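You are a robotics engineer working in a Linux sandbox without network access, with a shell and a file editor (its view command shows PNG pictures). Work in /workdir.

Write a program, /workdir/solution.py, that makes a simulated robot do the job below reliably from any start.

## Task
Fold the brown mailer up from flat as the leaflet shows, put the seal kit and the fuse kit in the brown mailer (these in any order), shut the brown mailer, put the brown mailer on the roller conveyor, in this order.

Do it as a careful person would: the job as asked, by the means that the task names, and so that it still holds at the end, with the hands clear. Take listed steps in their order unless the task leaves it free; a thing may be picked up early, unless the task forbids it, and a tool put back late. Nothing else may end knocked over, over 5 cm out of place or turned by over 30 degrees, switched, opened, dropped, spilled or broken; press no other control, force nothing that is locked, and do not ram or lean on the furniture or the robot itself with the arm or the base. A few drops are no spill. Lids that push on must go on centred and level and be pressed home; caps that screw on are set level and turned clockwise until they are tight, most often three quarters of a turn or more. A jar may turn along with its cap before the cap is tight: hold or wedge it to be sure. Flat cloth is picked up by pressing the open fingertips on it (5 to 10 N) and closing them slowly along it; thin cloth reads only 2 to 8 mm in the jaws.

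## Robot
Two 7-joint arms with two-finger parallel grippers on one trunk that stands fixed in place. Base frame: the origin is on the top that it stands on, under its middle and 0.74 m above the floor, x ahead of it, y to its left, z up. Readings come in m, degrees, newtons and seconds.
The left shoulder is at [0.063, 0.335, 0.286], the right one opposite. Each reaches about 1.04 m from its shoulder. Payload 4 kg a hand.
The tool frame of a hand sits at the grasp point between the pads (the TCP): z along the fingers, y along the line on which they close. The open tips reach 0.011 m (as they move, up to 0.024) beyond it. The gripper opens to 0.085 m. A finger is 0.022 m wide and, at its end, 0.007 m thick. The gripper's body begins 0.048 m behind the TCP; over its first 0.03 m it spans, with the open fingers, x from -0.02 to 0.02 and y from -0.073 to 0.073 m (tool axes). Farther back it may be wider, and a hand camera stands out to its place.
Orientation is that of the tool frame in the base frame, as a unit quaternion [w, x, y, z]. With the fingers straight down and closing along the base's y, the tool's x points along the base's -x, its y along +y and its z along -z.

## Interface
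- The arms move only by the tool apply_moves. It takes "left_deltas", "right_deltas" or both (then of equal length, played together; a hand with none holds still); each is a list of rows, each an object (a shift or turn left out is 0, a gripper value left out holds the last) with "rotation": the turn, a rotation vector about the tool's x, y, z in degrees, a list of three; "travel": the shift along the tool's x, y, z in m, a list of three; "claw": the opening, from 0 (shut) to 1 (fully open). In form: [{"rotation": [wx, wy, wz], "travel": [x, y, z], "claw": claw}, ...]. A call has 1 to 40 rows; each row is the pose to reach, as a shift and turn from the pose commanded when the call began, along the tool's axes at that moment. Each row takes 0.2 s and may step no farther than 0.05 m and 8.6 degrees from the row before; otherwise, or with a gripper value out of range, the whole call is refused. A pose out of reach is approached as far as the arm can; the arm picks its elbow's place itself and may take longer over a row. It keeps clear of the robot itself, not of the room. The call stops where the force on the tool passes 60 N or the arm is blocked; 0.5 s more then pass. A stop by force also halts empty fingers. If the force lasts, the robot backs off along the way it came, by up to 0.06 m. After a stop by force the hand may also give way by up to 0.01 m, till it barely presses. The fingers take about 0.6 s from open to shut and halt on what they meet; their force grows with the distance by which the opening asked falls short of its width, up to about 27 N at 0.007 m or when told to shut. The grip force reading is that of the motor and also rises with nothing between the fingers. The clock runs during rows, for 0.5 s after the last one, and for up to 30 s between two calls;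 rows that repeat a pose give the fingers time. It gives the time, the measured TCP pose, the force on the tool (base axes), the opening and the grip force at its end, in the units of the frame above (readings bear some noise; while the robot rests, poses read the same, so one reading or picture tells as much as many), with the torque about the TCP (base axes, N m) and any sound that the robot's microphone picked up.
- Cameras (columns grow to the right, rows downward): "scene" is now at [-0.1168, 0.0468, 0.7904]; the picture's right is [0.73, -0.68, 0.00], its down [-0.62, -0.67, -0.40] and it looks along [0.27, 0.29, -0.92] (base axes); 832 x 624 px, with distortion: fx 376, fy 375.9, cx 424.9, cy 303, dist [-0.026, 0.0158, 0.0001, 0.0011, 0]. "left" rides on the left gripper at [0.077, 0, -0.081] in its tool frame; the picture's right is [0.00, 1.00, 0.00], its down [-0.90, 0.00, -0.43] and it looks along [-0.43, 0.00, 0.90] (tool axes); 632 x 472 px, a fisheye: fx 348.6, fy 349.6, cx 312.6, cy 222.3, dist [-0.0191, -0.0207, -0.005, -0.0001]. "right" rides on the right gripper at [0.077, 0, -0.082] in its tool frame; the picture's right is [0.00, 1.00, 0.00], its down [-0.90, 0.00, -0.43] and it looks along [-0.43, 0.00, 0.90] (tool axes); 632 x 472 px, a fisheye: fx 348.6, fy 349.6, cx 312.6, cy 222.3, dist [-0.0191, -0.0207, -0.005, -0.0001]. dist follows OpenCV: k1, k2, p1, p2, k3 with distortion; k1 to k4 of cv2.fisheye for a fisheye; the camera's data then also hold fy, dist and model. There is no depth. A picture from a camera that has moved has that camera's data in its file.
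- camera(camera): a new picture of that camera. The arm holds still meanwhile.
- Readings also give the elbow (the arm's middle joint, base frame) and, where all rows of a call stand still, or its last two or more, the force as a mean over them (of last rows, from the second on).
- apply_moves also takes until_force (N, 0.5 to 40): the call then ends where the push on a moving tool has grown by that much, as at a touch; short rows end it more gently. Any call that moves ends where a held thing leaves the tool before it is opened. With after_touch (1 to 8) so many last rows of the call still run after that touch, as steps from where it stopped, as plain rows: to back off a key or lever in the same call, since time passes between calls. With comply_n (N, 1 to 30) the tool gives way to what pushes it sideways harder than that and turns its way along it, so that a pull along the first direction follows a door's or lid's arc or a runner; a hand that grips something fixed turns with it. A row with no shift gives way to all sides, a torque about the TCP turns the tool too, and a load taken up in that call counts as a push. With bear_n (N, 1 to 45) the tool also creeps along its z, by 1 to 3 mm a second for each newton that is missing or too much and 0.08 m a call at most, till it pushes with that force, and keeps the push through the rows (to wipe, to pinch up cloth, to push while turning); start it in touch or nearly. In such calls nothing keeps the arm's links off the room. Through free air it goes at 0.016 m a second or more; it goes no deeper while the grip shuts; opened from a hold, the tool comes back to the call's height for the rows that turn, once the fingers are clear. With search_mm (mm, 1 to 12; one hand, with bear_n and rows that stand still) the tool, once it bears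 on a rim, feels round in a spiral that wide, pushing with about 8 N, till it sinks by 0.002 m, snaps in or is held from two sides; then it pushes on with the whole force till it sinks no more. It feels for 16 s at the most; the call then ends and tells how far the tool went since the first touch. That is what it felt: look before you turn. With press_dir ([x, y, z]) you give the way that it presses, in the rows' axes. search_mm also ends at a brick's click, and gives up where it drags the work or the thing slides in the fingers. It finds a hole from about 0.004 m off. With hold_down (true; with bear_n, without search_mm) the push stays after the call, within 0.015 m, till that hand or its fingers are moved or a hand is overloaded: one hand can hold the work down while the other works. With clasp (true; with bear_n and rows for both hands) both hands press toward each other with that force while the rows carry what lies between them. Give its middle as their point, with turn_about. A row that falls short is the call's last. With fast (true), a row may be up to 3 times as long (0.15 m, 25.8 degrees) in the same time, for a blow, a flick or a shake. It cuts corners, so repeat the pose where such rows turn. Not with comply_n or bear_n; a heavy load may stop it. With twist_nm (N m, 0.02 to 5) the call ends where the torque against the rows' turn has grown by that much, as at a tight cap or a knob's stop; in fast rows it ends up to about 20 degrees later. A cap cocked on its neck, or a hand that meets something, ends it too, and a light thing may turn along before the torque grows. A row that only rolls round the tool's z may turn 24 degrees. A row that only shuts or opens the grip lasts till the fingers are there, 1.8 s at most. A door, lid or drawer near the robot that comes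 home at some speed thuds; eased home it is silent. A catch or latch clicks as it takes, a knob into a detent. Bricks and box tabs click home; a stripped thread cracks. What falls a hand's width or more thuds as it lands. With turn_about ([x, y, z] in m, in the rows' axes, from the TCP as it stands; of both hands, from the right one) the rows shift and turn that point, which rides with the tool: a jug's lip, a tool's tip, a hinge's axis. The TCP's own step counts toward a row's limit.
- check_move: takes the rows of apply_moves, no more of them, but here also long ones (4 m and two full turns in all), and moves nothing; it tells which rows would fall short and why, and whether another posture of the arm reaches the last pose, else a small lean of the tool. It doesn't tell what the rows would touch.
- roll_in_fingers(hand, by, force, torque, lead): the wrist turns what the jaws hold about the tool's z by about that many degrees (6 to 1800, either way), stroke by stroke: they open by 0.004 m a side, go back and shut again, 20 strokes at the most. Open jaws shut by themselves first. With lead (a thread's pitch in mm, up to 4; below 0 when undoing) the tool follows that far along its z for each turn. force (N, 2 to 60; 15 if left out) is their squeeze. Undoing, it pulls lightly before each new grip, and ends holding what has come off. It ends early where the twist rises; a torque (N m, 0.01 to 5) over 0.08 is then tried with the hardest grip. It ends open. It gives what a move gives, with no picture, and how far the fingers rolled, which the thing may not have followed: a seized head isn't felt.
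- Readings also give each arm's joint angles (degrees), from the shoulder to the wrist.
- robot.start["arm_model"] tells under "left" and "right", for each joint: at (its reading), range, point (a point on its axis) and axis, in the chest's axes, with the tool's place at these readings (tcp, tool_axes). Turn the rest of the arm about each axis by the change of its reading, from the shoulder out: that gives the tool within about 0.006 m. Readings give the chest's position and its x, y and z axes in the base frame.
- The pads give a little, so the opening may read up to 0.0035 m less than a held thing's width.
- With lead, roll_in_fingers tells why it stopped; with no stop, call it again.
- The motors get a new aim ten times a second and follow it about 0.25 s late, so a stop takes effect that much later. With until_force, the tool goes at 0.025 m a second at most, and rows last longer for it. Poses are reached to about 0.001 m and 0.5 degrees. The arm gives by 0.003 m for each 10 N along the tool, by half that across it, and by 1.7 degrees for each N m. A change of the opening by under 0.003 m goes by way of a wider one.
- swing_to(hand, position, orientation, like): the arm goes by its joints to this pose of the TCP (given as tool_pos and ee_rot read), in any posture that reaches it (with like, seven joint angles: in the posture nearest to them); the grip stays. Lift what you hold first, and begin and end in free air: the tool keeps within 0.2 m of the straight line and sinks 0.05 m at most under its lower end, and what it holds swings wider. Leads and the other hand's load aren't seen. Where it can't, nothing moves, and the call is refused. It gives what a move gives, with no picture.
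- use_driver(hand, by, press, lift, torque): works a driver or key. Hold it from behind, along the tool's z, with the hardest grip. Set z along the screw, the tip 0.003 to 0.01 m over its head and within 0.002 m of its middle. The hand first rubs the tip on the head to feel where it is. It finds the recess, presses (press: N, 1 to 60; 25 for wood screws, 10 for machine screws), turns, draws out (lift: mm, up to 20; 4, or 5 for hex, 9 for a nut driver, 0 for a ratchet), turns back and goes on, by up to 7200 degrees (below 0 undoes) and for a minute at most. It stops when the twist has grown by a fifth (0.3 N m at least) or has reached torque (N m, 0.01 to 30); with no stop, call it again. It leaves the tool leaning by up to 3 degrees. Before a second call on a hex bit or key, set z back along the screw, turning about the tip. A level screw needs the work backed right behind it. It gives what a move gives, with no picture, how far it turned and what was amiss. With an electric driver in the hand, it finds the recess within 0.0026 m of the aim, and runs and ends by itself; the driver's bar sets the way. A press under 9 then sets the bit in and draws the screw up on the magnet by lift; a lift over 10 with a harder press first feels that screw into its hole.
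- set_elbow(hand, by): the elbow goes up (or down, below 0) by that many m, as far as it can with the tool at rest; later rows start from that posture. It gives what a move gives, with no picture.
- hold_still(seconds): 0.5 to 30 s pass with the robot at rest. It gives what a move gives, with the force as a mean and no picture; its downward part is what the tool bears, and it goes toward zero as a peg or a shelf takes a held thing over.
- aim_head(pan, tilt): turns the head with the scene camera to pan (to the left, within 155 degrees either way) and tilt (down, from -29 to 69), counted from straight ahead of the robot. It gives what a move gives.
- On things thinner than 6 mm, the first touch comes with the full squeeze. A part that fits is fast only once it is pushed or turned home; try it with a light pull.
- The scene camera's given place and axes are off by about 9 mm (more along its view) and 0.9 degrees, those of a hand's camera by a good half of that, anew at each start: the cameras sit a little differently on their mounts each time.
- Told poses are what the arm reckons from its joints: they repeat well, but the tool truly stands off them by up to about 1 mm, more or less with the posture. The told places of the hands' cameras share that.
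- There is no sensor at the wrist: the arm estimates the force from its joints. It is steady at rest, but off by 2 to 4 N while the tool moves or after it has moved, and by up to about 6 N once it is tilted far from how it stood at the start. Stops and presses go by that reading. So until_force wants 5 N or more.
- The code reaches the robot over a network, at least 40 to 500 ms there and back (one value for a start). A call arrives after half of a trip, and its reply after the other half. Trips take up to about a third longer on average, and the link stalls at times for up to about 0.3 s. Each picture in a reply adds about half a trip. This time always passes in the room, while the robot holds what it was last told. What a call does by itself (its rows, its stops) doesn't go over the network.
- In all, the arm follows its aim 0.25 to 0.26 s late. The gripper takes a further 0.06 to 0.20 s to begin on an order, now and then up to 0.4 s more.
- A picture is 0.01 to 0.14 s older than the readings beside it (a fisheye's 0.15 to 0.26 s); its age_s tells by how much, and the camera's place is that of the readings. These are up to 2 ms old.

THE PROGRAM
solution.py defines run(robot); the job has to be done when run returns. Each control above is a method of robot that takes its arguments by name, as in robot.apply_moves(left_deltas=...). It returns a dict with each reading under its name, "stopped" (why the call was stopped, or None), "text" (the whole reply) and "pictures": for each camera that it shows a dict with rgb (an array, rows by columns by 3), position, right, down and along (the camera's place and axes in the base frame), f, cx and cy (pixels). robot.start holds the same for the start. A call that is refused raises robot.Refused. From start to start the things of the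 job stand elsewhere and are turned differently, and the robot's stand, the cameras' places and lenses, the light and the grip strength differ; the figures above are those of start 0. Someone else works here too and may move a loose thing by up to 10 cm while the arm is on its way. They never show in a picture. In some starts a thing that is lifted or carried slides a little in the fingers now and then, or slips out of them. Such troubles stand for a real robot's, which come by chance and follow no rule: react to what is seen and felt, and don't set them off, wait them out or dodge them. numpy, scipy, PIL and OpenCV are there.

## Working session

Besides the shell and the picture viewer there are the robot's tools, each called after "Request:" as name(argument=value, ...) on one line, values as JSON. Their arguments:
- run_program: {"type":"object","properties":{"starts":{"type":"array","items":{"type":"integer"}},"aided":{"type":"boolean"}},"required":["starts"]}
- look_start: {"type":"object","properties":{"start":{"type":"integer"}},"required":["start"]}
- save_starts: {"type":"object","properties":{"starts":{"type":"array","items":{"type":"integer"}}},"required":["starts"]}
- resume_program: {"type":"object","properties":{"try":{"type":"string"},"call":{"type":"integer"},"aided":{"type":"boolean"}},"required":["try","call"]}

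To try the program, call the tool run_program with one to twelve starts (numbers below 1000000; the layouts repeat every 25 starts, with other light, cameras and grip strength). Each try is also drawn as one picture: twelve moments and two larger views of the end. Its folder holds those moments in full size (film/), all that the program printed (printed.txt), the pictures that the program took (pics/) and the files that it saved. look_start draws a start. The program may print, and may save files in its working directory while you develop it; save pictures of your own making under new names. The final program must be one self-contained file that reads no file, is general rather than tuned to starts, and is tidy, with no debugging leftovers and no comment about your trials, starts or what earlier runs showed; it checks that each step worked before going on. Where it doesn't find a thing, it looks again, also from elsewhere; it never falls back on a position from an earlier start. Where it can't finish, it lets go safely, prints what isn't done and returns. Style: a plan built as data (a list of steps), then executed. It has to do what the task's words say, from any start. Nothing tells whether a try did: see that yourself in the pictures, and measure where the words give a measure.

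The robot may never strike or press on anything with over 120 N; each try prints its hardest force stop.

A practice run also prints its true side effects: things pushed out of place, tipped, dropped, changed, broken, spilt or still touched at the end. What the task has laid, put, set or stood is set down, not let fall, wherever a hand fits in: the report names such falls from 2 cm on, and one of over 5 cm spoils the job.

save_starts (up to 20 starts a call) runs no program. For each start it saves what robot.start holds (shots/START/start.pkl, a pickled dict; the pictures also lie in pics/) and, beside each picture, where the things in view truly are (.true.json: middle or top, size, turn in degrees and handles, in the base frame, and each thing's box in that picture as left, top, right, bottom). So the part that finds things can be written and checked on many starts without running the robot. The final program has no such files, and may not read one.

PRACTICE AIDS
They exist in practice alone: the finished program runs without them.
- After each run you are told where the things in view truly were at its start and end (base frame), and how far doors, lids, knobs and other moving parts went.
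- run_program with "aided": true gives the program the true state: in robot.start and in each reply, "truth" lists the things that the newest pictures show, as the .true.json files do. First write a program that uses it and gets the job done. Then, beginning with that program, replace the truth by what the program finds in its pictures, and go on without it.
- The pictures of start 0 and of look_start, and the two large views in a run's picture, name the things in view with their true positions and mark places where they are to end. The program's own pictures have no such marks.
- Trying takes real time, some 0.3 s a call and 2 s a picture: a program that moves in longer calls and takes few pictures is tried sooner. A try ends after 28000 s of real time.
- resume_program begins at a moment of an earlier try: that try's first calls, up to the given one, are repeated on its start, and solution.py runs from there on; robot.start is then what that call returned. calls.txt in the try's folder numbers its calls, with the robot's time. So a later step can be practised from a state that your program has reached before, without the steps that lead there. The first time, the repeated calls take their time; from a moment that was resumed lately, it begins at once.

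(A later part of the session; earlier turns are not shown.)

View /workdir/w/sheet0.png

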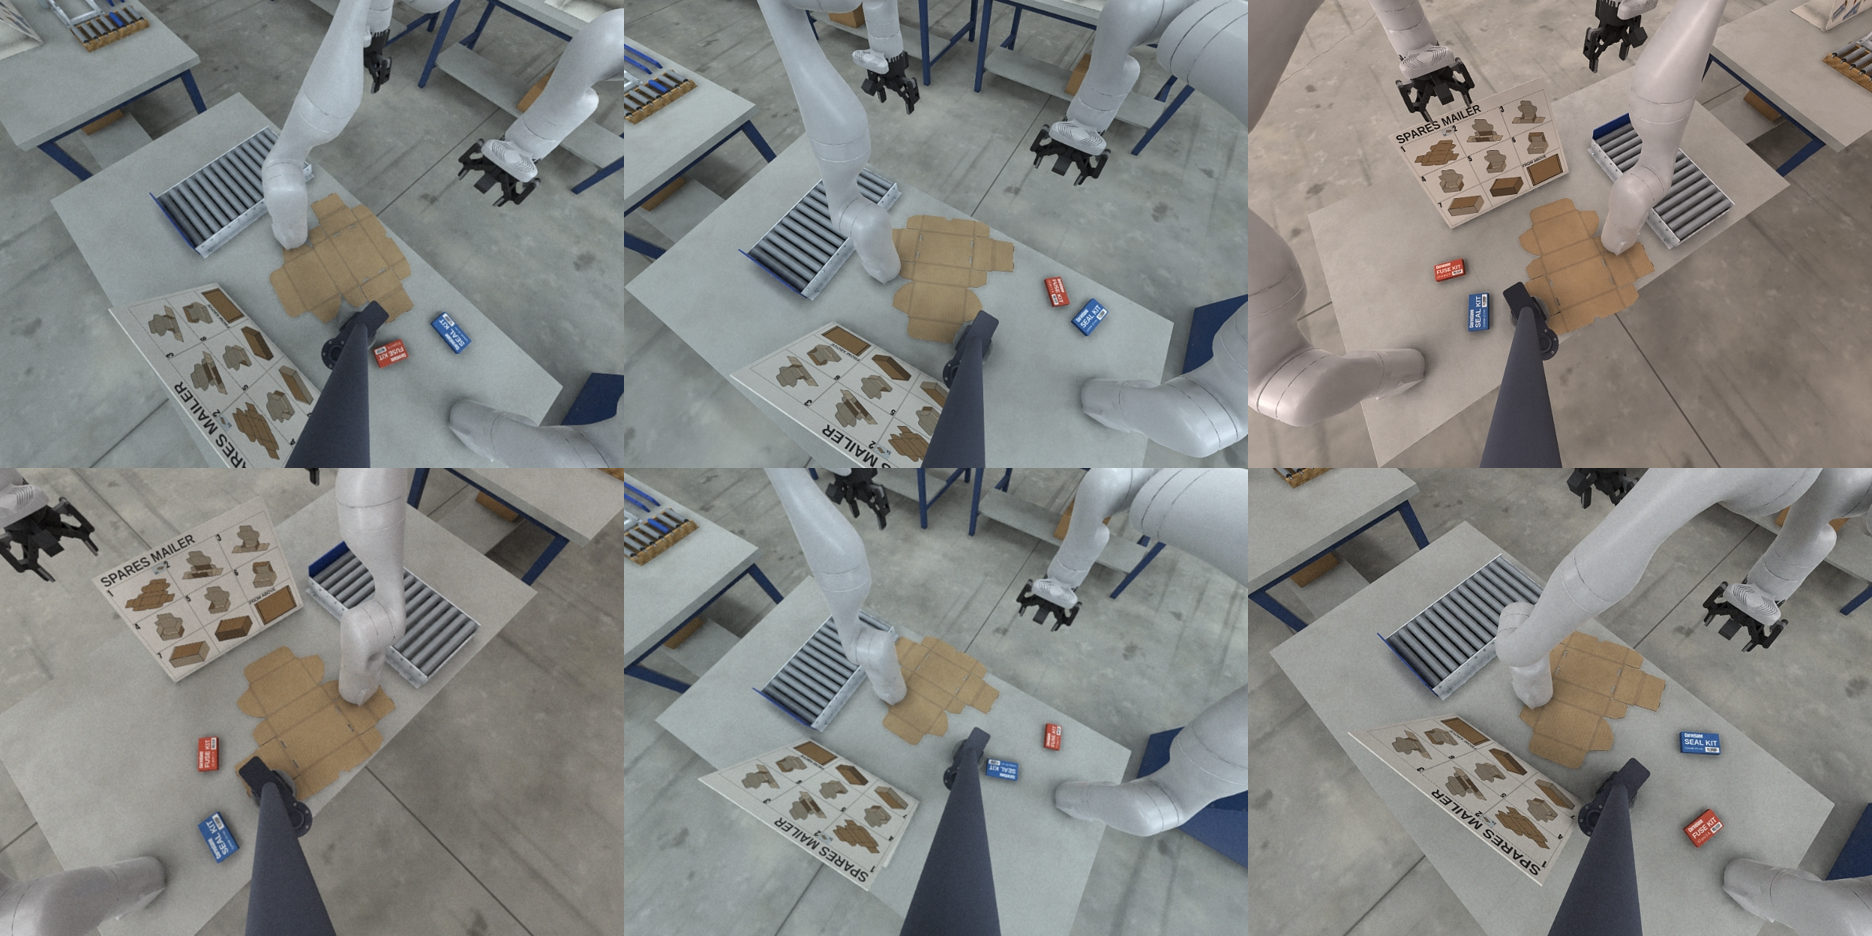

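View /workdir/w/leaf.png

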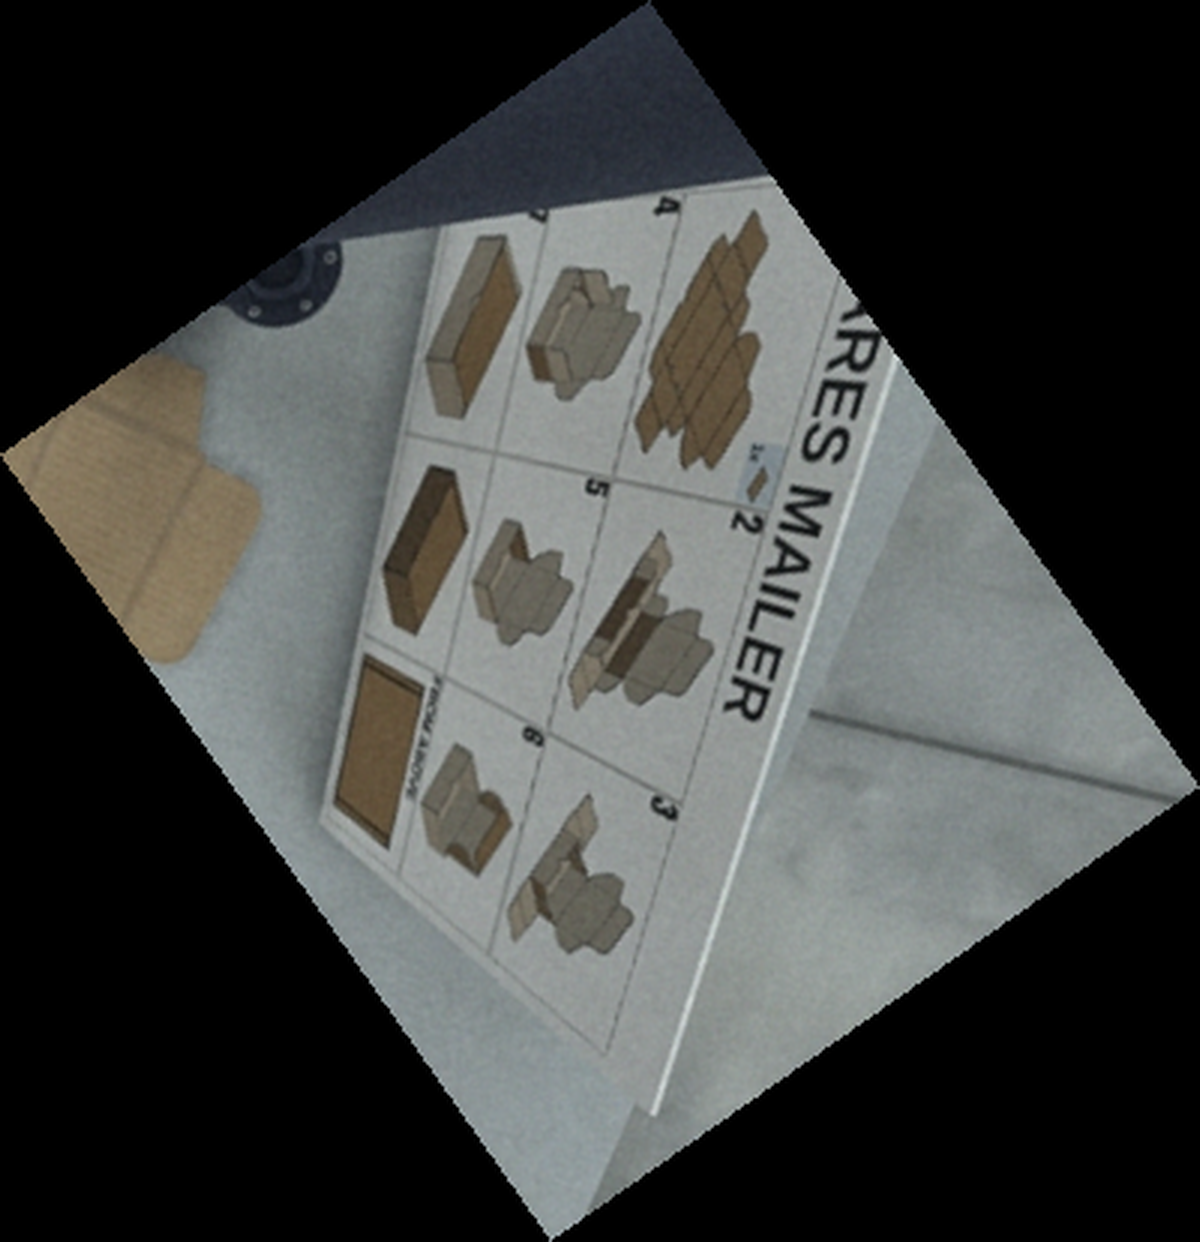

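```bash
cd /workdir; cat > w/geo.py <<'E'
import json,numpy as np,collections
acc=collections.defaultdict(list)
for i in range(25):
  for c in ['scene','left','right']:
    t=json.load(open(f'shots/{i}/pics/000_{c}.true.json'))['things']
    d={x['name']:x for x in t}
    if 'brown mailer' not in d: continue
    m=d['brown mailer']; a=np.radians(m['yaw'])
    for n in ('brown mailer front wall',):
        if n in d:
            ax=d[n]['axis']; 
    R=np.array([[np.cos(a),-np.sin(a),0],[np.sin(a),np.cos(a),0],[0,0,1]]); c0=np.array(m['centre']); c0[2]=0
    for n,x in d.items():
        if 'mailer' in n and 'pivot' in x:
            acc[n].append(np.r_[R.T@(x['centre']-c0),R.T@(x['pivot']-c0),R.T@np.array(x['axis']),R.T@(x['handles'][0]-c0) if 'handles' in x else [0,0,0],x['shut_open']])
        elif n=='brown mailer inside': acc[n].append(np.r_[R.T@(x['top']-c0),x['size']])
        elif 'mailer' not in n and 'kit' not in n and 'roller' not in n: print(i,x)
np.set_printoptions(suppress=True,precision=4,linewidth=200)
for n,v in sorted(acc.items()): print(f'{n:34s}',len(v),np.mean(v,0))
E
python3 w/geo.py; cat shots/2/pics/000_scene.true.json | python3 -c "
import json,sys
for t in json.load(sys.stdin)['things']:
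    if 'roller' in t['name']: print(t)"
```

```text
2 {'name': 'leaflet', 'centre': [0.442, -0.133, 0.133], 'size': [0.42, 0.193, 0.265], 'yaw': -93.0, 'tilt': 0, 'foot_top_z': [0.0, 0.265], 'box': [186, 102, 428, 306]}
2 {'name': 'leaflet', 'centre': [0.442, -0.133, 0.133], 'size': [0.42, 0.193, 0.265], 'yaw': -93.0, 'tilt': 0, 'foot_top_z': [0.0, 0.265], 'box': [-23, 64, 552, 327]}
2 {'name': 'leaflet', 'centre': [0.442, -0.133, 0.133], 'size': [0.42, 0.193, 0.265], 'yaw': -93.0, 'tilt': 0, 'foot_top_z': [0.0, 0.265], 'box': [411, 87, 675, 395]}
3 {'name': 'leaflet', 'centre': [0.468, -0.208, 0.133], 'size': [0.42, 0.193, 0.265], 'yaw': -98.0, 'tilt': 0, 'foot_top_z': [0.0, 0.265], 'box': [122, 36, 405, 287]}
3 {'name': 'leaflet', 'centre': [0.468, -0.208, 0.133], 'size': [0.42, 0.193, 0.265], 'yaw': -98.0, 'tilt': 0, 'foot_top_z': [0.0, 0.265], 'box': [-55, -31, 328, 252]}
3 {'name': 'leaflet', 'centre': [0.468, -0.208, 0.133], 'size': [0.42, 0.193, 0.265], 'yaw': -98.0, 'tilt': 0, 'foot_top_z': [0.0, 0.265], 'box': [412, 83, 675, 427]}
19 {'name': 'leaflet', 'centre': [0.475, -0.188, 0.133], 'size': [0.42, 0.193, 0.265], 'yaw': -95.0, 'tilt': 0, 'foot_top_z': [0.0, 0.265], 'box': [229, 16, 466, 254]}
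19 {'name': 'leaflet', 'centre': [0.475, -0.188, 0.133], 'size': [0.42, 0.193, 0.265], 'yaw': -95.0, 'tilt': 0, 'foot_top_z': [0.0, 0.265], 'box': [-53, 130, 371, 497]}
19 {'name': 'leaflet', 'centre': [0.475, -0.188, 0.133], 'size': [0.42, 0.193, 0.265], 'yaw': -95.0, 'tilt': 0, 'foot_top_z': [0.0, 0.265], 'box': [405, 107, 677, 397]}
brown mailer back wall             6 [ 0.0001  0.0836  0.002  -0.0001  0.0538  0.002   1.001  -0.0019  0.      0.      0.      0.     90.      0.    ]
brown mailer front wall            54 [-0.0004 -0.0832  0.002  -0.0004 -0.054   0.002  -1.0015  0.003   0.      0.      0.      0.     90.      0.    ]
brown mailer inside                75 [-0.     0.004  0.003  0.132  0.081]
brown mailer left back ear         36 [-0.1086  0.0823  0.002  -0.0848  0.0846  0.002   0.002   1.0008  0.     -0.127   0.0784  0.002  90.      0.    ]
brown mailer left front ear        66 [-0.109  -0.0819  0.002  -0.0852 -0.084   0.002   0.002   1.0013  0.     -0.1271 -0.0781  0.002  90.      0.    ]
brown mailer left inner wall       57 [-0.1832  0.0004  0.002  -0.154   0.0003  0.002   0.0012  1.0012  0.     -0.2045  0.0003  0.002  90.      0.    ]
brown mailer left lid wing         12 [-0.0985  0.1658  0.002  -0.0772  0.1637  0.002  -0.0011  0.9992  0.     -0.119   0.1768  0.002  90.      0.    ]
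brown mailer left outer wall       66 [-0.118   0.0003  0.002  -0.0884  0.0003  0.002   0.002   1.0013  0.      0.      0.      0.     90.      0.    ]
brown mailer left wall top         66 [-0.151   0.0004  0.002  -0.1475  0.0003  0.002   0.002   1.0013  0.      0.      0.      0.     90.      0.    ]
brown mailer lid                   3 [-0.0015  0.1653  0.002  -0.0016  0.1124  0.002   1.0002  0.0093  0.      0.      0.      0.     90.      0.    ]
brown mailer right front ear       33 [ 0.1083 -0.0824  0.002   0.0844 -0.0846  0.002  -0.0021 -1.0011  0.      0.1265 -0.0786  0.002  90.      0.    ]
brown mailer right inner wall      21 [ 0.1831 -0.0006  0.002   0.154  -0.0004  0.002  -0.0027 -1.0024  0.      0.2045 -0.0007  0.002  90.      0.    ]
brown mailer right lid wing        3 [ 0.0976  0.1664  0.002   0.0756  0.1636  0.002   0.0093 -1.0002  0.      0.1169  0.1769  0.002  90.      0.    ]
brown mailer right outer wall      9 [ 0.1178 -0.0008  0.002   0.0881 -0.0007  0.002  -0.0044 -1.0021  0.      0.      0.      0.     90.      0.    ]
brown mailer right wall top        9 [ 0.151  -0.0005  0.002   0.1471 -0.0005  0.002  -0.003  -1.0023  0.      0.      0.      0.     90.      0.    ]
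brown mailer tuck flap             6 [-0.0006  0.2432  0.002  -0.0005  0.2172  0.002   0.9992  0.0049  0.     -0.0011  0.2615  0.002  90.      0.    ]
{'name': 'roller conveyor', 'top': [0.165, -0.575, 0.05], 'size': [0.216, 0.43], 'yaw': -90.0}
{'name': 'fourteenth dispatch roller', 'centre': [0.366, -0.575, 0.038], 'moves': 'turns', 'axis': [0.0, 1.0, 0.0], 'pivot': [0.366, -0.575, 0.038], 'now': 0.0, 'shut_open': [0.0, 360.0], 'box': [462, 163, 515, 195]}
{'name': 'thirteenth dispatch roller', 'centre': [0.335, -0.575, 0.038], 'moves': 'turns', 'axis': [0.0, 1.0, 0.0], 'pivot': [0.335, -0.575, 0.038], 'now': 0.0, 'shut_open': [0.0, 360.0], 'box': [470, 172, 520, 203]}
{'name': 'twelfth dispatch roller', 'centre': [0.304, -0.575, 0.038], 'moves': 'turns', 'axis': [0.0, 1.0, 0.0], 'pivot': [0.304, -0.575, 0.038], 'now': 0.0, 'shut_open': [0.0, 360.0], 'box': [477, 181, 526, 212]}
{'name': 'eleventh dispatch roller', 'centre': [0.273, -0.575, 0.038], 'moves': 'turns', 'axis': [0.0, 1.0, 0.0], 'pivot': [0.273, -0.575, 0.038], 'now': 0.0, 'shut_open': [0.0, 360.0], 'box': [484, 190, 526, 220]}
{'name': 'tenth dispatch roller', 'centre': [0.242, -0.575, 0.038], 'moves': 'turns', 'axis': [0.0, 1.0, 0.0], 'pivot': [0.242, -0.575, 0.038], 'now': 0.0, 'shut_open': [0.0, 360.0], 'box': [492, 204, 524, 229]}
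{'name': 'ninth dispatch roller', 'centre': [0.211, -0.575, 0.038], 'moves': 'turns', 'axis': [0.0, 1.0, 0.0], 'pivot': [0.211, -0.575, 0.038], 'now': 0.0, 'shut_open': [0.0, 360.0]}
{'name': 'eighth dispatch roller', 'centre': [0.18, -0.575, 0.038], 'moves': 'turns', 'axis': [0.0, 1.0, 0.0], 'pivot': [0.18, -0.575, 0.038], 'now': 0.0, 'shut_open': [0.0, 360.0], 'box': [570, 201, 580, 215]}
{'name': 'seventh dispatch roller', 'centre': [0.149, -0.575, 0.038], 'moves': 'turns', 'axis': [0.0, 1.0, 0.0], 'pivot': [0.149, -0.575, 0.038], 'now': 0.0, 'shut_open': [0.0, 360.0], 'box': [568, 210, 589, 230]}
{'name': 'sixth dispatch roller', 'centre': [0.118, -0.575, 0.038], 'moves': 'turns', 'axis': [0.0, 1.0, 0.0], 'pivot': [0.118, -0.575, 0.038], 'now': 0.0, 'shut_open': [0.0, 360.0], 'box': [565, 218, 598, 246]}
```

Request:
look_start(start=2)

```text
time: 0.0
left_tool_pos: [0.4533, -0.0777, 0.3119]
left_ee_rot: [0.0, 0.0, 1.0, 0.0]
left_force: [0.0, 0.0, 0.0]
left_torque: [0.0, 0.0, 0.0]
left_width: 0.0851
left_gripper_force: 0.0
left_joint angles: [50.3, 36.8, 9.8, 53.7, -5.8, 89.9, 137.6]
left_elbow: [0.226, 0.1389, 0.6218]
right_tool_pos: [0.3928, -0.4887, 0.3112]
right_ee_rot: [0.0, 0.0, 1.0, 0.001]
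right_force: [0.0, 0.0, 0.0]
right_torque: [0.0, 0.0, 0.0]
right_width: 0.0851
right_gripper_force: 0.1
right_joint angles: [8.8, 9.8, 41.3, 97.1, -6.8, 75.6, -146.2]
right_elbow: [0.1361, -0.3251, 0.6999]
chest position: [0.0001, 0.0001, 0.2859]
chest axes: [[1.0, 0.0, 0.0], [0.0, 1.0, 0.0], [0.0, 0.0, 1.0]]
head pan, tilt: [-32.7, 66.9]
pictures: runs/003_start2/pics/000_scene.png, runs/003_start2/pics/000_right.png, runs/003_start2/pics/000_left.png
```

View /workdir/runs/003_start2/pics/000_scene.png

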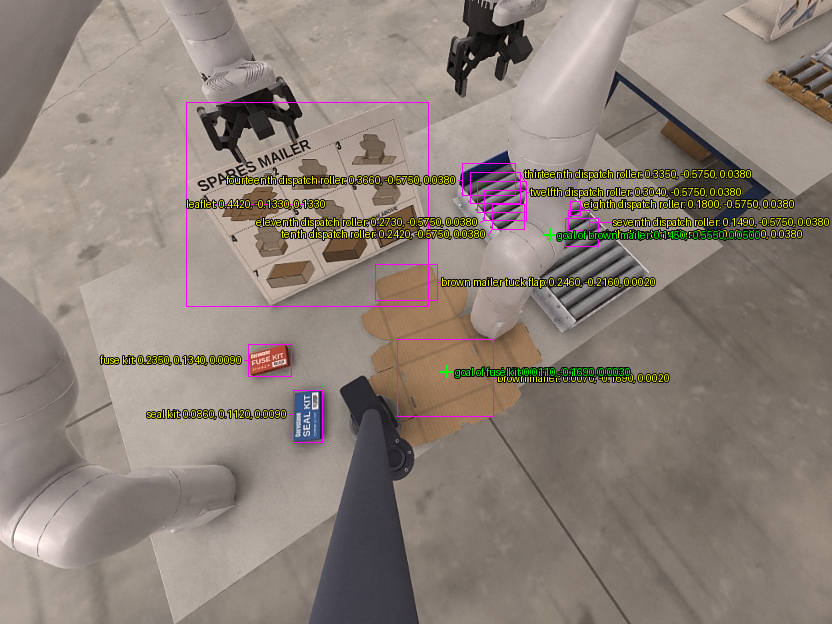

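View /workdir/shots/2/pics/000_left.png

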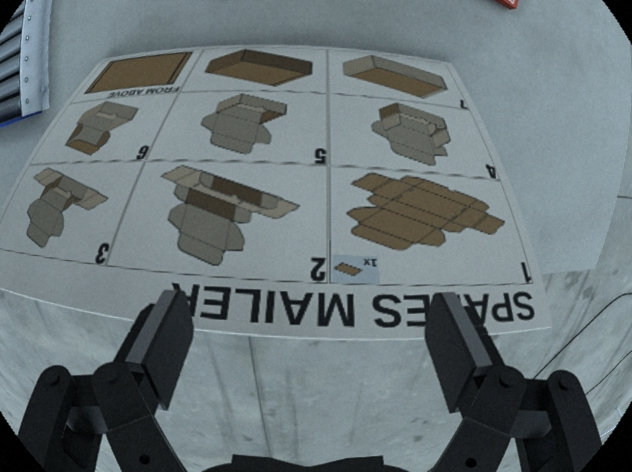

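```bash
cd /workdir
cat > solution.py <<'E'
import numpy as np
from scipy.spatial.transform import Rotation as Rot
def quat(R):
    q=Rot.from_matrix(R).as_quat(); return [float(q[3]),float(q[0]),float(q[1]),float(q[2])]
CAMP=np.array([0.077,0,-0.0815]); CAMR=np.array([[0,1,0],[-0.903,0,-0.43],[-0.43,0,0.903]]).T
def look(robot,hand,eye,at,down):
    a=np.array(at,float)-eye; a/=np.linalg.norm(a); d=np.array(down,float); d-=a*(a@d); d/=np.linalg.norm(d); r=np.cross(d,a)
    R=np.array([r,d,a]).T@CAMR.T
    R=Rot.from_matrix(R).as_matrix()
    p=np.array(eye)-R@CAMP
    try:
        o=robot.swing_to(hand=hand,position=p.tolist(),orientation=quat(R)); print(o['text'])
        robot.camera(camera=hand)
    except robot.Refused as e: print('refused',e)
def run(robot):
    print([m for m in dir(robot) if not m.startswith('_')])
    look(robot,'left',[0.27,-0.12,0.36],[0.44,-0.133,0.13],[0,0,-1])
    look(robot,'left',[0.29,-0.05,0.28],[0.44,-0.06,0.13],[0,0,-1])
    look(robot,'left',[0.28,-0.2,0.28],[0.43,-0.21,0.13],[0,0,-1])
    look(robot,'left',[0.22,-0.1,0.33],[0.07,-0.17,0.0],[-1,0,0])
    look(robot,'left',[0.25,0.1,0.30],[0.0,-0.15,0.1],[0,0,-1])
    robot.camera(camera='scene')
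E
```

```text
(no output)
```

Request:
run_program(starts=[2], aided=true)

```text
start 2: the program ran to its end; ended at 37 s after 11 calls; force stops 0; side effects: none; picture: runs/004_start2/film.png
truly, at the start (base frame, m): brown mailer middle [0.007, -0.169, 0.002], turned -101.0 degrees; seal kit middle [0.086, 0.112, 0.009], turned -26.0 degrees; brown mailer inside top [0.011, -0.169, 0.003], turned -101.0 degrees; fuse kit middle [0.235, 0.134, 0.009], turned -106.0 degrees; roller conveyor top [0.165, -0.575, 0.05], turned -90.0 degrees; leaflet middle [0.442, -0.133, 0.133], turned -93.0 degrees; fourteenth dispatch roller middle [0.366, -0.575, 0.038], turned to 0.0 degrees (shut 0.0, open 360.0); thirteenth dispatch roller middle [0.335, -0.575, 0.038], turned to 0.0 degrees (shut 0.0, open 360.0); twelfth dispatch roller middle [0.304, -0.575, 0.038], turned to 0.0 degrees (shut 0.0, open 360.0); eleventh dispatch roller middle [0.273, -0.575, 0.038], turned to 0.0 degrees (shut 0.0, open 360.0); tenth dispatch roller middle [0.242, -0.575, 0.038], turned to 0.0 degrees (shut 0.0, open 360.0); ninth dispatch roller middle [0.211, -0.575, 0.038], turned to 0.0 degrees (shut 0.0, open 360.0); eighth dispatch roller middle [0.18, -0.575, 0.038], turned to 0.0 degrees (shut 0.0, open 360.0); seventh dispatch roller middle [0.149, -0.575, 0.038], turned to 0.0 degrees (shut 0.0, open 360.0); sixth dispatch roller middle [0.118, -0.575, 0.038], turned to 0.0 degrees (shut 0.0, open 360.0); brown mailer tuck flap middle [0.246, -0.216, 0.002], turned to -0.0 degrees (shut 90.0, open 0.0)
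truly, at the end (base frame, m): brown mailer middle [0.007, -0.169, 0.002], turned -101.0 degrees; seal kit middle [0.086, 0.112, 0.009], turned -26.0 degrees; brown mailer inside top [0.011, -0.169, 0.003], turned -101.0 degrees; fuse kit middle [0.235, 0.134, 0.009], turned -106.0 degrees; roller conveyor top [0.165, -0.575, 0.05], turned -90.0 degrees; brown mailer left lid wing middle [0.189, -0.104, 0.002], turned to 0.0 degrees (shut 90.0, open 0.0); brown mailer left back ear middle [0.109, -0.078, 0.002], turned to 0.0 degrees (shut 90.0, open 0.0); brown mailer left inner wall middle [0.042, 0.011, 0.002], turned to 0.0 degrees (shut 90.0, open 0.0); brown mailer left wall top middle [0.036, -0.021, 0.002], turned to 0.0 degrees (shut 90.0, open 0.0); fourteenth dispatch roller middle [0.366, -0.575, 0.038], turned to 0.0 degrees (shut 0.0, open 360.0); brown mailer left outer wall middle [0.03, -0.053, 0.002], turned to -0.0 degrees (shut 90.0, open 0.0); thirteenth dispatch roller middle [0.335, -0.575, 0.038], turned to 0.0 degrees (shut 0.0, open 360.0); twelfth dispatch roller middle [0.304, -0.575, 0.038], turned to 0.0 degrees (shut 0.0, open 360.0); eleventh dispatch roller middle [0.273, -0.575, 0.038], turned to 0.0 degrees (shut 0.0, open 360.0); tenth dispatch roller middle [0.242, -0.575, 0.038], turned to 0.0 degrees (shut 0.0, open 360.0); leaflet middle [0.442, -0.133, 0.133], turned -93.0 degrees
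truly, parts that move: fourteenth dispatch roller turns from 0 (shut) to 360 (open) degrees: 0 at the start, 0 to 0 on the way, 0 at the end; thirteenth dispatch roller turns from 0 (shut) to 360 (open) degrees: 0 at the start, 0 to 0 on the way, 0 at the end; twelfth dispatch roller turns from 0 (shut) to 360 (open) degrees: 0 at the start, 0 to 0 on the way, 0 at the end; eleventh dispatch roller turns from 0 (shut) to 360 (open) degrees: 0 at the start, 0 to 0 on the way, 0 at the end; tenth dispatch roller turns from 0 (shut) to 360 (open) degrees: 0 at the start, 0 to 0 on the way, 0 at the end; ninth dispatch roller turns from 0 (shut) to 360 (open) degrees: 0 at the start, 0 to 0 on the way, 0 at the end; eighth dispatch roller turns from 0 (shut) to 360 (open) degrees: 0 at the start, 0 to 0 on the way, 0 at the end; seventh dispatch roller turns from 0 (shut) to 360 (open) degrees: 0 at the start, 0 to 0 on the way, 0 at the end
ht_torque: [-0.28, -0.31, 0.13]
right_width: 0.0851
right_gripper_force: 0.1
right_joint angles: [8.8, 9.8, 41.3, 97.1, -6.8, 75.6, -146.2]
right_elbow: [0.1361, -0.3251, 0.6999]
chest position: [0.0001, 0.0001, 0.2859]
chest axes: [[1.0, 0.0, 0.0], [0.0, 1.0, 0.0], [0.0, 0.0, 1.0]]
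head pan, tilt: [-32.7, 66.9]
time: 20.7
left_tool_pos: [0.3312, -0.2037, 0.1798]
left_ee_rot: [0.019, 0.816, -0.025, 0.578]
left_force: [1.0, 1.6, 2.3]
left_torque: [0.26, 0.36, -0.74]
left_width: 0.0851
left_gripper_force: 0.2
left_joint angles: [92.7, 52.8, 0.9, 92.1, 79.3, 72.8, -143.1]
left_elbow: [0.05, -0.0048, 0.5399]
right_tool_pos: [0.3928, -0.4887, 0.3111]
right_ee_rot: [0.0, 0.001, 1.0, 0.001]
right_force: [-1.4, 1.3, -0.4]
right_torque: [-0.34, -0.27, 0.14]
right_width: 0.0851
right_gripper_force: 0.0
right_joint angles: [8.8, 9.8, 41.3, 97.1, -6.8, 75.6, -146.2]
right_elbow: [0.1361, -0.3251, 0.6999]
chest position: [0.0001, 0.0001, 0.2859]
chest axes: [[1.0, 0.0, 0.0], [0.0, 1.0, 0.0], [0.0, 0.0, 1.0]]
head pan, tilt: [-32.7, 66.9]
time: 25.4
left_tool_pos: [0.1448, -0.117, 0.248]
left_ee_rot: [0.103, 0.995, 0.003, 0.013]
left_force: [1.1, 2.0, 0.4]
left_torque: [-0.21, 0.26, 0.02]
left_width: 0.0851
left_gripper_force: 0.0
left_joint angles: [46.6, 20.4, -42.8, 100.4, 18.0, 53.5, -95.9]
left_elbow: [0.1629, 0.231, 0.682]
right_tool_pos: [0.3928, -0.4887, 0.3111]
right_ee_rot: [0.0, 0.001, 1.0, 0.001]
right_force: [-0.7, 2.0, 0.6]
right_torque: [-0.32, -0.15, 0.06]
right_width: 0.0851
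right_gripper_force: 0.0
right_joint angles: [8.8, 9.8, 41.3, 97.1, -6.8, 75.6, -146.2]
right_elbow: [0.1361, -0.3251, 0.6999]
chest position: [0.0001, 0.0001, 0.2859]
chest axes: [[1.0, 0.0, 0.0], [0.0, 1.0, 0.0], [0.0, 0.0, 1.0]]
head pan, tilt: [-32.7, 66.9]
time: 35.5
left_tool_pos: [0.1962, 0.0458, 0.2171]
left_ee_rot: [-0.63, -0.28, 0.676, -0.262]
left_force: [-1.0, 1.0, 3.3]
left_torque: [0.45, 0.05, -0.01]
left_width: 0.0851
left_gripper_force: 0.1
left_joint angles: [-145.9, -57.7, -141.4, 122.1, -55.5, 116.2, -167.5]
left_elbow: [0.347, 0.116, 0.5071]
right_tool_pos: [0.3928, -0.4887, 0.3112]
right_ee_rot: [0.0, 0.001, 1.0, 0.001]
right_force: [-1.9, 0.0, -0.6]
right_torque: [-0.08, -0.29, 0.17]
right_width: 0.0851
right_gripper_force: 0.1
right_joint angles: [8.8, 9.8, 41.3, 97.1, -6.8, 75.6, -146.2]
right_elbow: [0.1361, -0.3251, 0.6999]
chest position: [0.0001, 0.0001, 0.2859]
chest axes: [[1.0, 0.0, 0.0], [0.0, 1.0, 0.0], [0.0, 0.0, 1.0]]
head pan, tilt: [-32.7, 66.9]
```

```bash
cd /workdir; ls runs/004_start2 runs/004_start2/pics runs/004_start2/film; head -c 600 runs/004_start2/printed.txt; cat runs/004_start2/calls.txt | cut -c1-200; python3 -c "
from PIL import Image
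import glob
f=sorted(glob.glob('runs/004_start2/pics/*left.png')); print(f)
f=f[1:]
W=Image.new('RGB',(632*3,472*2))
for j,x in enumerate(f): W.paste(Image.open(x),((j%3)*632,(j//3)*472))
W.save('w/a.png')"
```

```text
runs/004_start2:
calls.txt
film
film.png
pics
printed.txt
solution.py

runs/004_start2/film:
00_0s.png
01_14s.png
02_14s.png
03_21s.png
04_21s.png
05_26s.png
06_26s.png
07_35s.png
08_35s.png
09_36s.png
10_36s.png
11_37s.png

runs/004_start2/pics:
000_left.json
000_left.png
000_right.json
000_right.png
000_scene.json
000_scene.png
003_left.json
003_left.png
005_left.json
005_left.png
008_left.json
008_left.png
010_left.json
010_left.png
014_left.json
014_left.png
015_scene.json
015_scene.png
['Refused', 'start']
time: 14.2
left_tool_pos: [0.3058, -0.123, 0.2539]
left_ee_rot: [0.02, 0.858, -0.034, 0.513]
left_force: [2.2, 1.7, 1.3]
left_torque: [0.13, 0.47, -0.46]
left_width: 0.0851
left_gripper_force: 0.1
left_joint angles: [114.6, 35.2, 31.2, 107.5, 60.1, 53.2, -127.8]
left_elbow: [-0.0359, 0.104, 0.628]
right_tool_pos: [0.3928, -0.4887, 0.3111]
right_ee_rot: [0.0, 0.001, 1.0, 0.001]
right_force: [-0.8, 0.3, 0.8]
right_torque: [-0.24, -0.23, 0.13]
right_width: 0.0851
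right_gripper_force: 0.1
right_joint angles: [8.8, 9.8, 41.3, 97.1, -6.8, 75.6, -146.2]
right_elbow: [0.1361, -0.31 14.2 s swing_to
2 14.6 s camera
3 17.8 s swing_to
4 18.1 s camera
5 20.7 s swing_to
6 21.1 s camera
7 25.4 s swing_to
8 25.8 s camera
9 35.5 s swing_to
10 35.9 s camera
11 36.4 s camera
['runs/004_start2/pics/000_left.png', 'runs/004_start2/pics/003_left.png', 'runs/004_start2/pics/005_left.png', 'runs/004_start2/pics/008_left.png', 'runs/004_start2/pics/010_left.png', 'runs/004_start2/pics/014_left.png']
```

View /workdir/w/a.png

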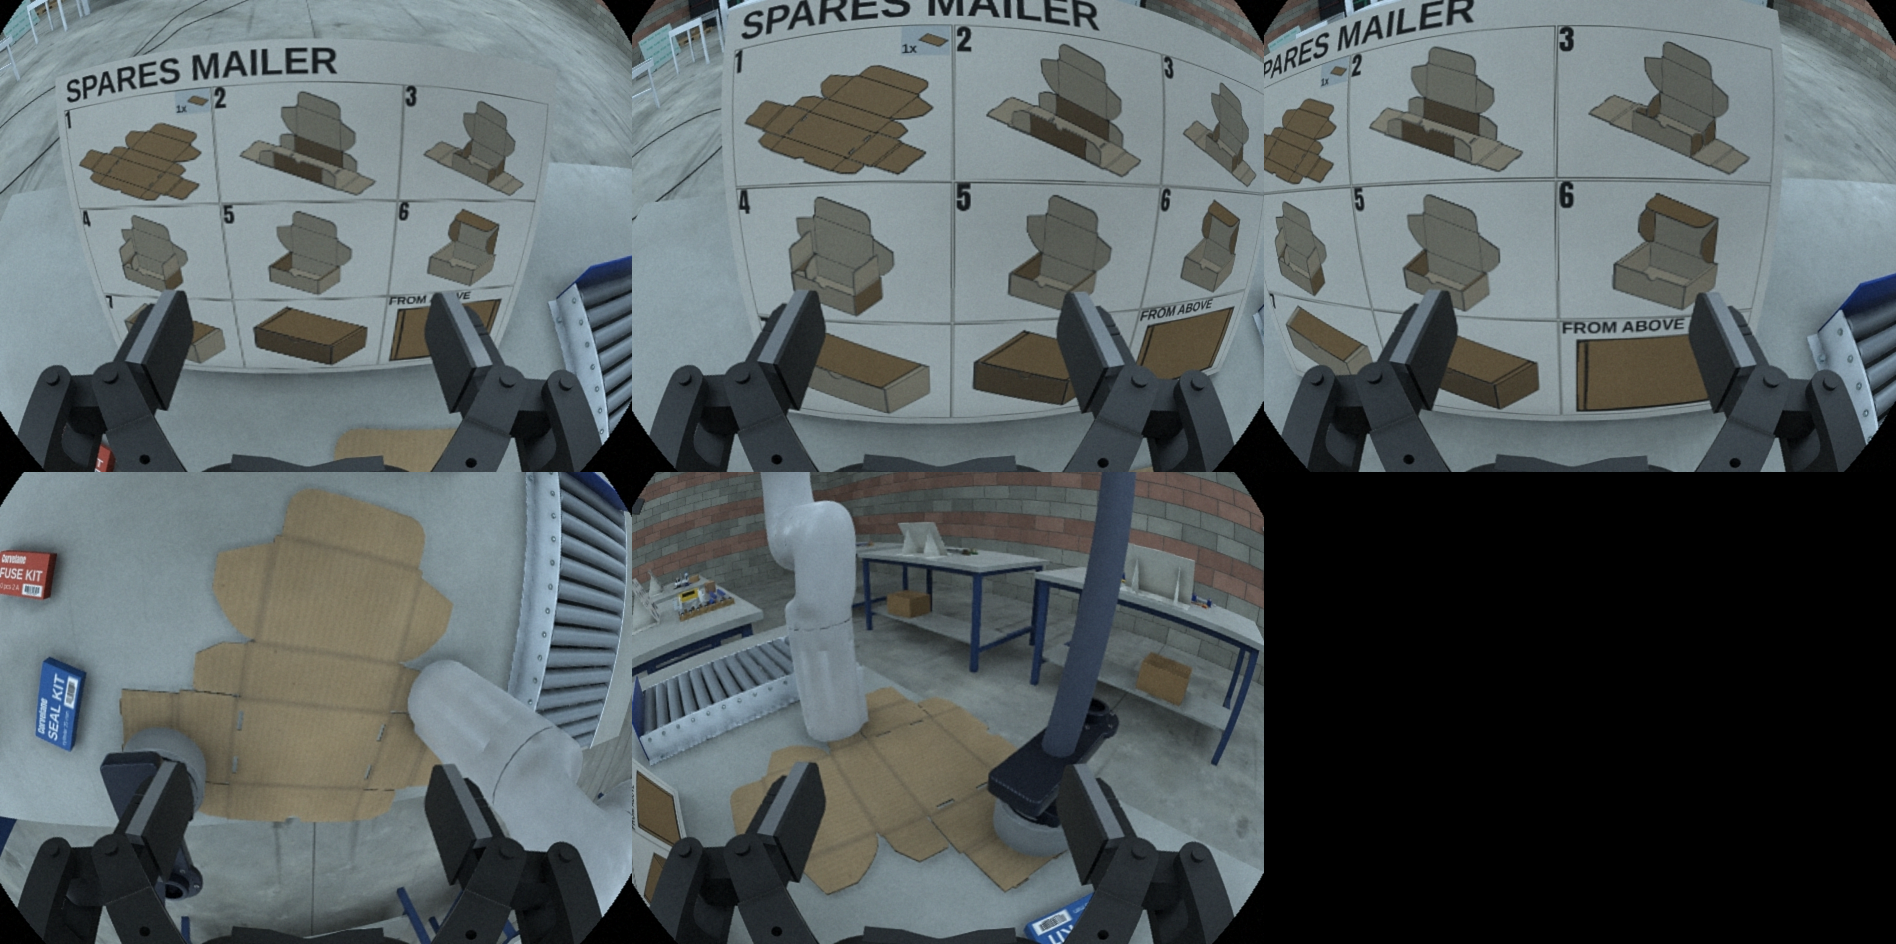

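```bash
cd /workdir; cat > w/cam.py <<'E'
import numpy as np, cv2, json, pickle
from PIL import Image
def project(c,P):
    P=np.asarray(P,float); d=P-np.asarray(c['position'])
    x=d@np.asarray(c['right']); y=d@np.asarray(c['down']); z=d@np.asarray(c['along']); k=c['dist']
    if c['model']=='fisheye':
        r=np.hypot(x,y)+1e-12; t=np.arctan2(r,z); s=t*(1+k[0]*t**2+k[1]*t**4+k[2]*t**6+k[3]*t**8)/r; u,v=x*s,y*s; bad=t>1.25
    else:
        bad=z<0.02; z=np.where(bad,1,z); a,b=x/z,y/z; r2=a*a+b*b; g=1+k[0]*r2+k[1]*r2**2+k[4]*r2**3
        u=a*g+2*k[2]*a*b+k[3]*(r2+2*a*a); v=b*g+k[2]*(r2+2*b*b)+2*k[3]*a*b
    u=np.where(bad,-9,u)
    return np.stack([c['f']*u+c['cx'],c['fy']*v+c['cy']],-1)
def load(png):
    c=json.load(open(png[:-4]+'.json')); c['rgb']=np.array(Image.open(png).convert('RGB')); return c
def ortho(c,x0,x1,y0,y1,res,z=0):
    X,Y=np.meshgrid(np.arange(x1,x0,-res),np.arange(y1,y0,-res),indexing='ij')
    uv=project(c,np.stack([X,Y,0*X+z],-1)).astype(np.float32)
    return cv2.remap(c['rgb'],uv[...,0],uv[...,1],cv2.INTER_CUBIC)
E
cat > w/o.py <<'E'
import sys; sys.path.insert(0,'w')
from cam import *
ims=[]
for i in [0,2,5,12,14,15,19,20,21]:
    c=pickle.load(open(f'shots/{i}/start.pkl','rb'))['pictures']['scene']
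    im=ortho(c,-0.5,0.7,-0.9,0.9,0.003).copy()
    for x in np.arange(-.4,.7,.1):
        for y in np.arange(-.8,.9,.1): cv2.circle(im,(int((0.9-y)/.003),int((0.7-x)/.003)),1,(255,255,0) if abs(x)>.01 and abs(y)>.01 else (255,0,0),-1)
    cv2.putText(im,str(i),(5,25),0,0.8,(255,0,0),2); ims.append(im)
Image.fromarray(np.vstack([np.hstack(ims[k:k+3]) for k in (0,3,6)])).save('w/a.png')
E
python3 w/o.py
```

```text
(no output)
```

View /workdir/w/a.png

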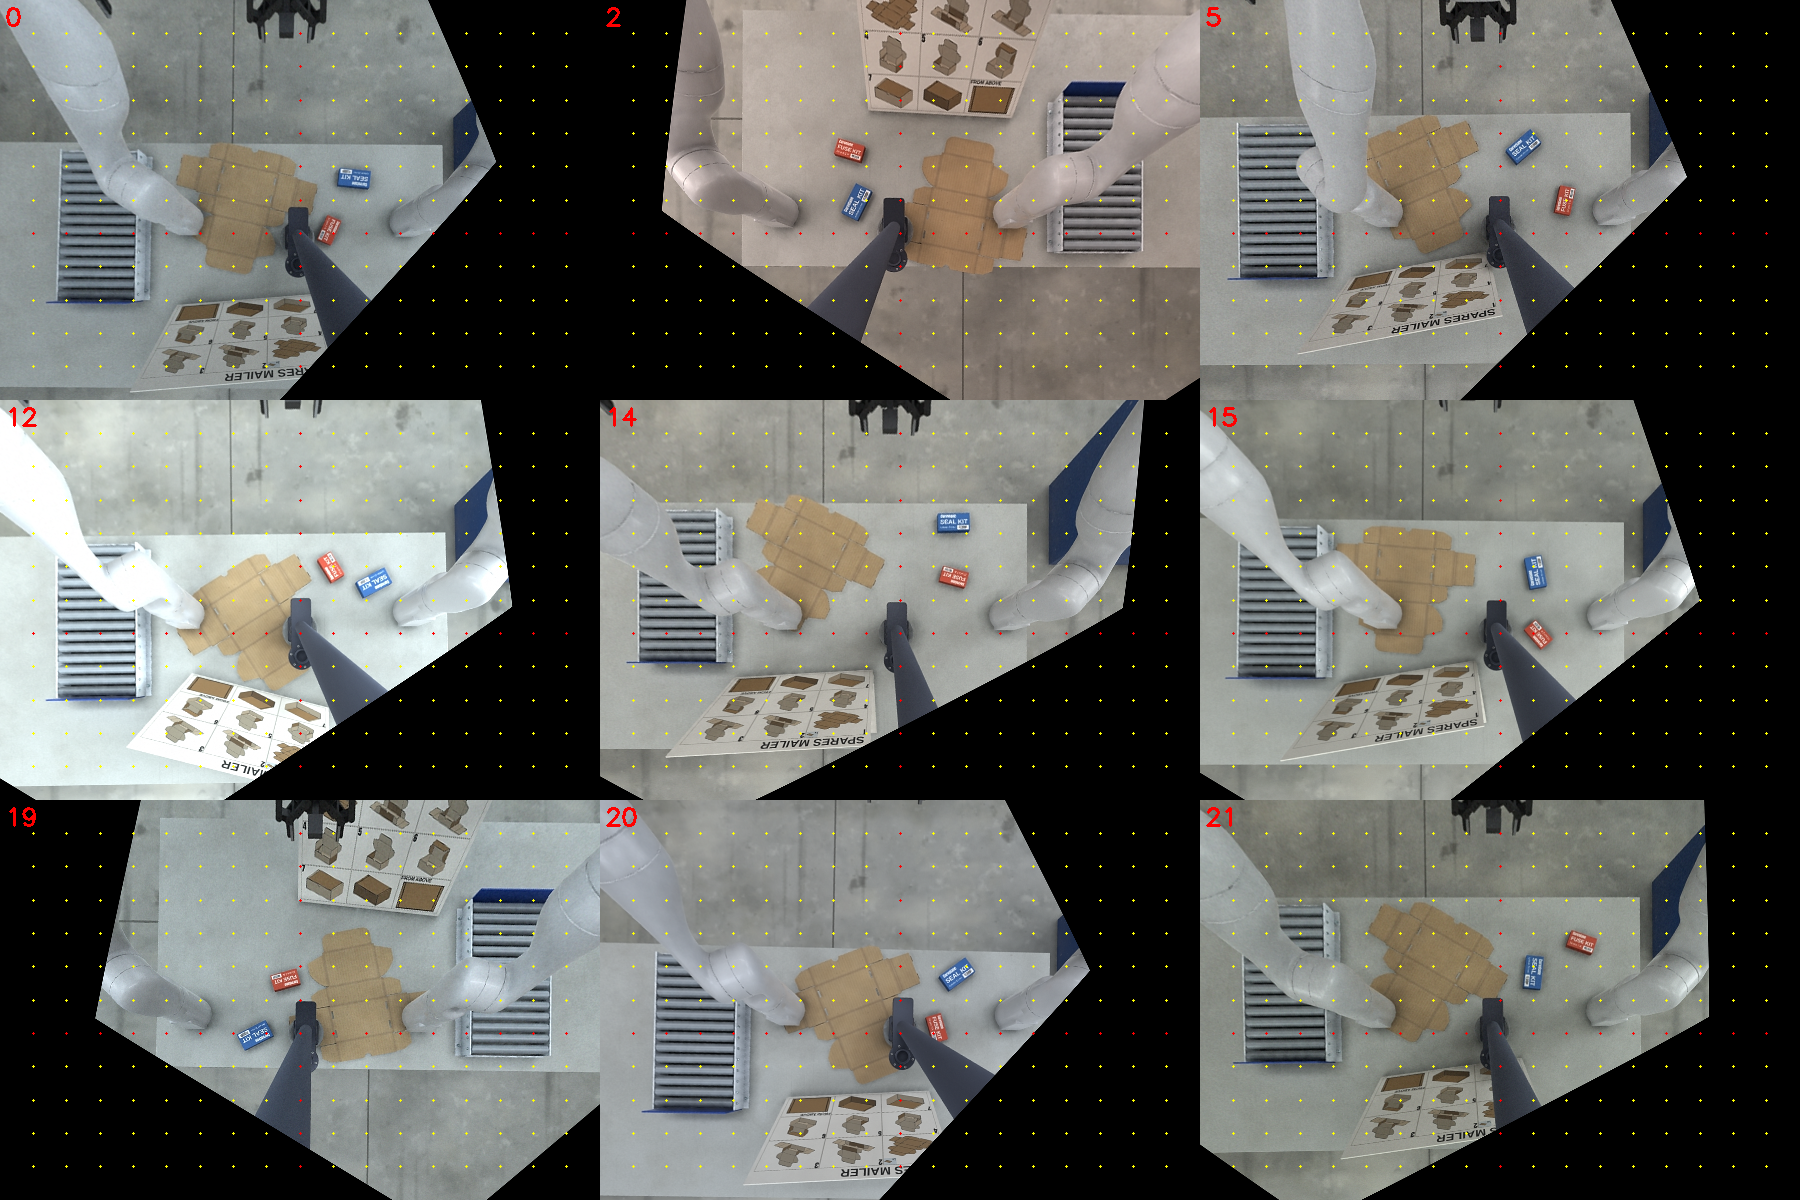

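```bash
cd /workdir; pip list 2>/dev/null | head -50; which gcc g++ cc; free -g; python3 - <<'E'
import pickle,numpy as np
np.set_printoptions(suppress=True,precision=4,linewidth=200)
from scipy.spatial.transform import Rotation as Rot
for i in (0,2):
  s=pickle.load(open(f'shots/{i}/start.pkl','rb'))
  for h in ('left','right'):
    m=s['arm_model'][h]; P=np.array(m['point']); A=np.array(m['axis']); tcp=np.array(m['tcp']); T=np.array(m['tool_axes']).T
    for j in range(7):
        R=Rot.from_rotvec(A[j]/np.linalg.norm(A[j])*np.radians(-m['at'][j])).as_matrix()
        P[j+1:]=(P[j+1:]-P[j])@R.T+P[j]; A[j+1:]=A[j+1:]@R.T; tcp=R@(tcp-P[j])+P[j]; T=R@T
    print(h); print(np.c_[P,A]); print(tcp); print(T)
E
```

```text
               total        used        free      shared  buff/cache   available
Mem:               3           0           3           0           0           3
Swap:              0           0           0
left
[[ 0.06    0.33   -0.1283  0.      0.     -1.    ]
 [ 0.06    0.3354 -0.      0.0001  1.      0.    ]
 [ 0.06    0.3417  0.2104 -0.0001  0.      1.    ]
 [ 0.0601  0.3354  0.4208  0.      1.     -0.    ]
 [ 0.06    0.329   0.6291  0.      0.      1.    ]
 [ 0.06    0.3288  0.7351  0.0001  1.      0.    ]
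 [ 0.06    0.3286  0.9026  0.     -0.      1.    ]]
[0.06   0.3286 1.0446]
[[-1.     -0.0001  0.    ]
 [ 0.0001 -1.     -0.    ]
 [ 0.     -0.      1.    ]]
right
[[ 0.06   -0.33   -0.1283  0.      0.      1.    ]
 [ 0.06   -0.3354 -0.     -0.      1.      0.    ]
 [ 0.06   -0.3417  0.2104 -0.      0.     -1.    ]
 [ 0.06   -0.3354  0.4208 -0.      1.      0.0001]
 [ 0.06   -0.3291  0.6292 -0.0001  0.0001 -1.    ]
 [ 0.06   -0.3289  0.7351  0.      1.      0.0001]
 [ 0.06   -0.3287  0.9026 -0.0001  0.0001 -1.    ]]
[ 0.06   -0.3287  1.0446]
[[-1.      0.0001  0.0001]
 [-0.0001 -1.     -0.0001]
 [ 0.0001 -0.0001  1.    ]]
left
[[ 0.06    0.33   -0.1283  0.      0.     -1.    ]
 [ 0.06    0.3353  0.      0.      1.      0.    ]
 [ 0.06    0.3417  0.2104 -0.      0.      1.    ]
 [ 0.06    0.3354  0.4208 -0.0001  1.     -0.    ]
 [ 0.06    0.329   0.6292 -0.     -0.0001  1.    ]
 [ 0.06    0.3288  0.7352 -0.0001  1.      0.0001]
 [ 0.06    0.3287  0.9026 -0.0001  0.      1.    ]]
[0.0599 0.3287 1.0447]
[[-1.      0.0001 -0.0001]
 [-0.0001 -1.      0.    ]
 [-0.0001  0.      1.    ]]
right
[[ 0.06   -0.33   -0.1283  0.      0.      1.    ]
 [ 0.06   -0.3354  0.     -0.      1.      0.    ]
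 [ 0.06   -0.3417  0.2104  0.     -0.     -1.    ]
 [ 0.0601 -0.3353  0.4208  0.0001  1.     -0.    ]
 [ 0.0601 -0.329   0.6292 -0.     -0.0001 -1.    ]
 [ 0.0601 -0.3288  0.7352  0.      1.     -0.0001]
 [ 0.0601 -0.3286  0.9026 -0.     -0.0002 -1.    ]]
[ 0.0601 -0.3286  1.0447]
[[-1.      0.0001  0.    ]
 [-0.0001 -1.      0.0002]
 [ 0.      0.0002  1.    ]]which: no gcc in (/usr/local/sbin:/usr/local/bin:/usr/sbin:/usr/bin:/sbin:/bin)
which: no g++ in (/usr/local/sbin:/usr/local/bin:/usr/sbin:/usr/bin:/sbin:/bin)
which: no cc in (/usr/local/sbin:/usr/local/bin:/usr/sbin:/usr/bin:/sbin:/bin)
```

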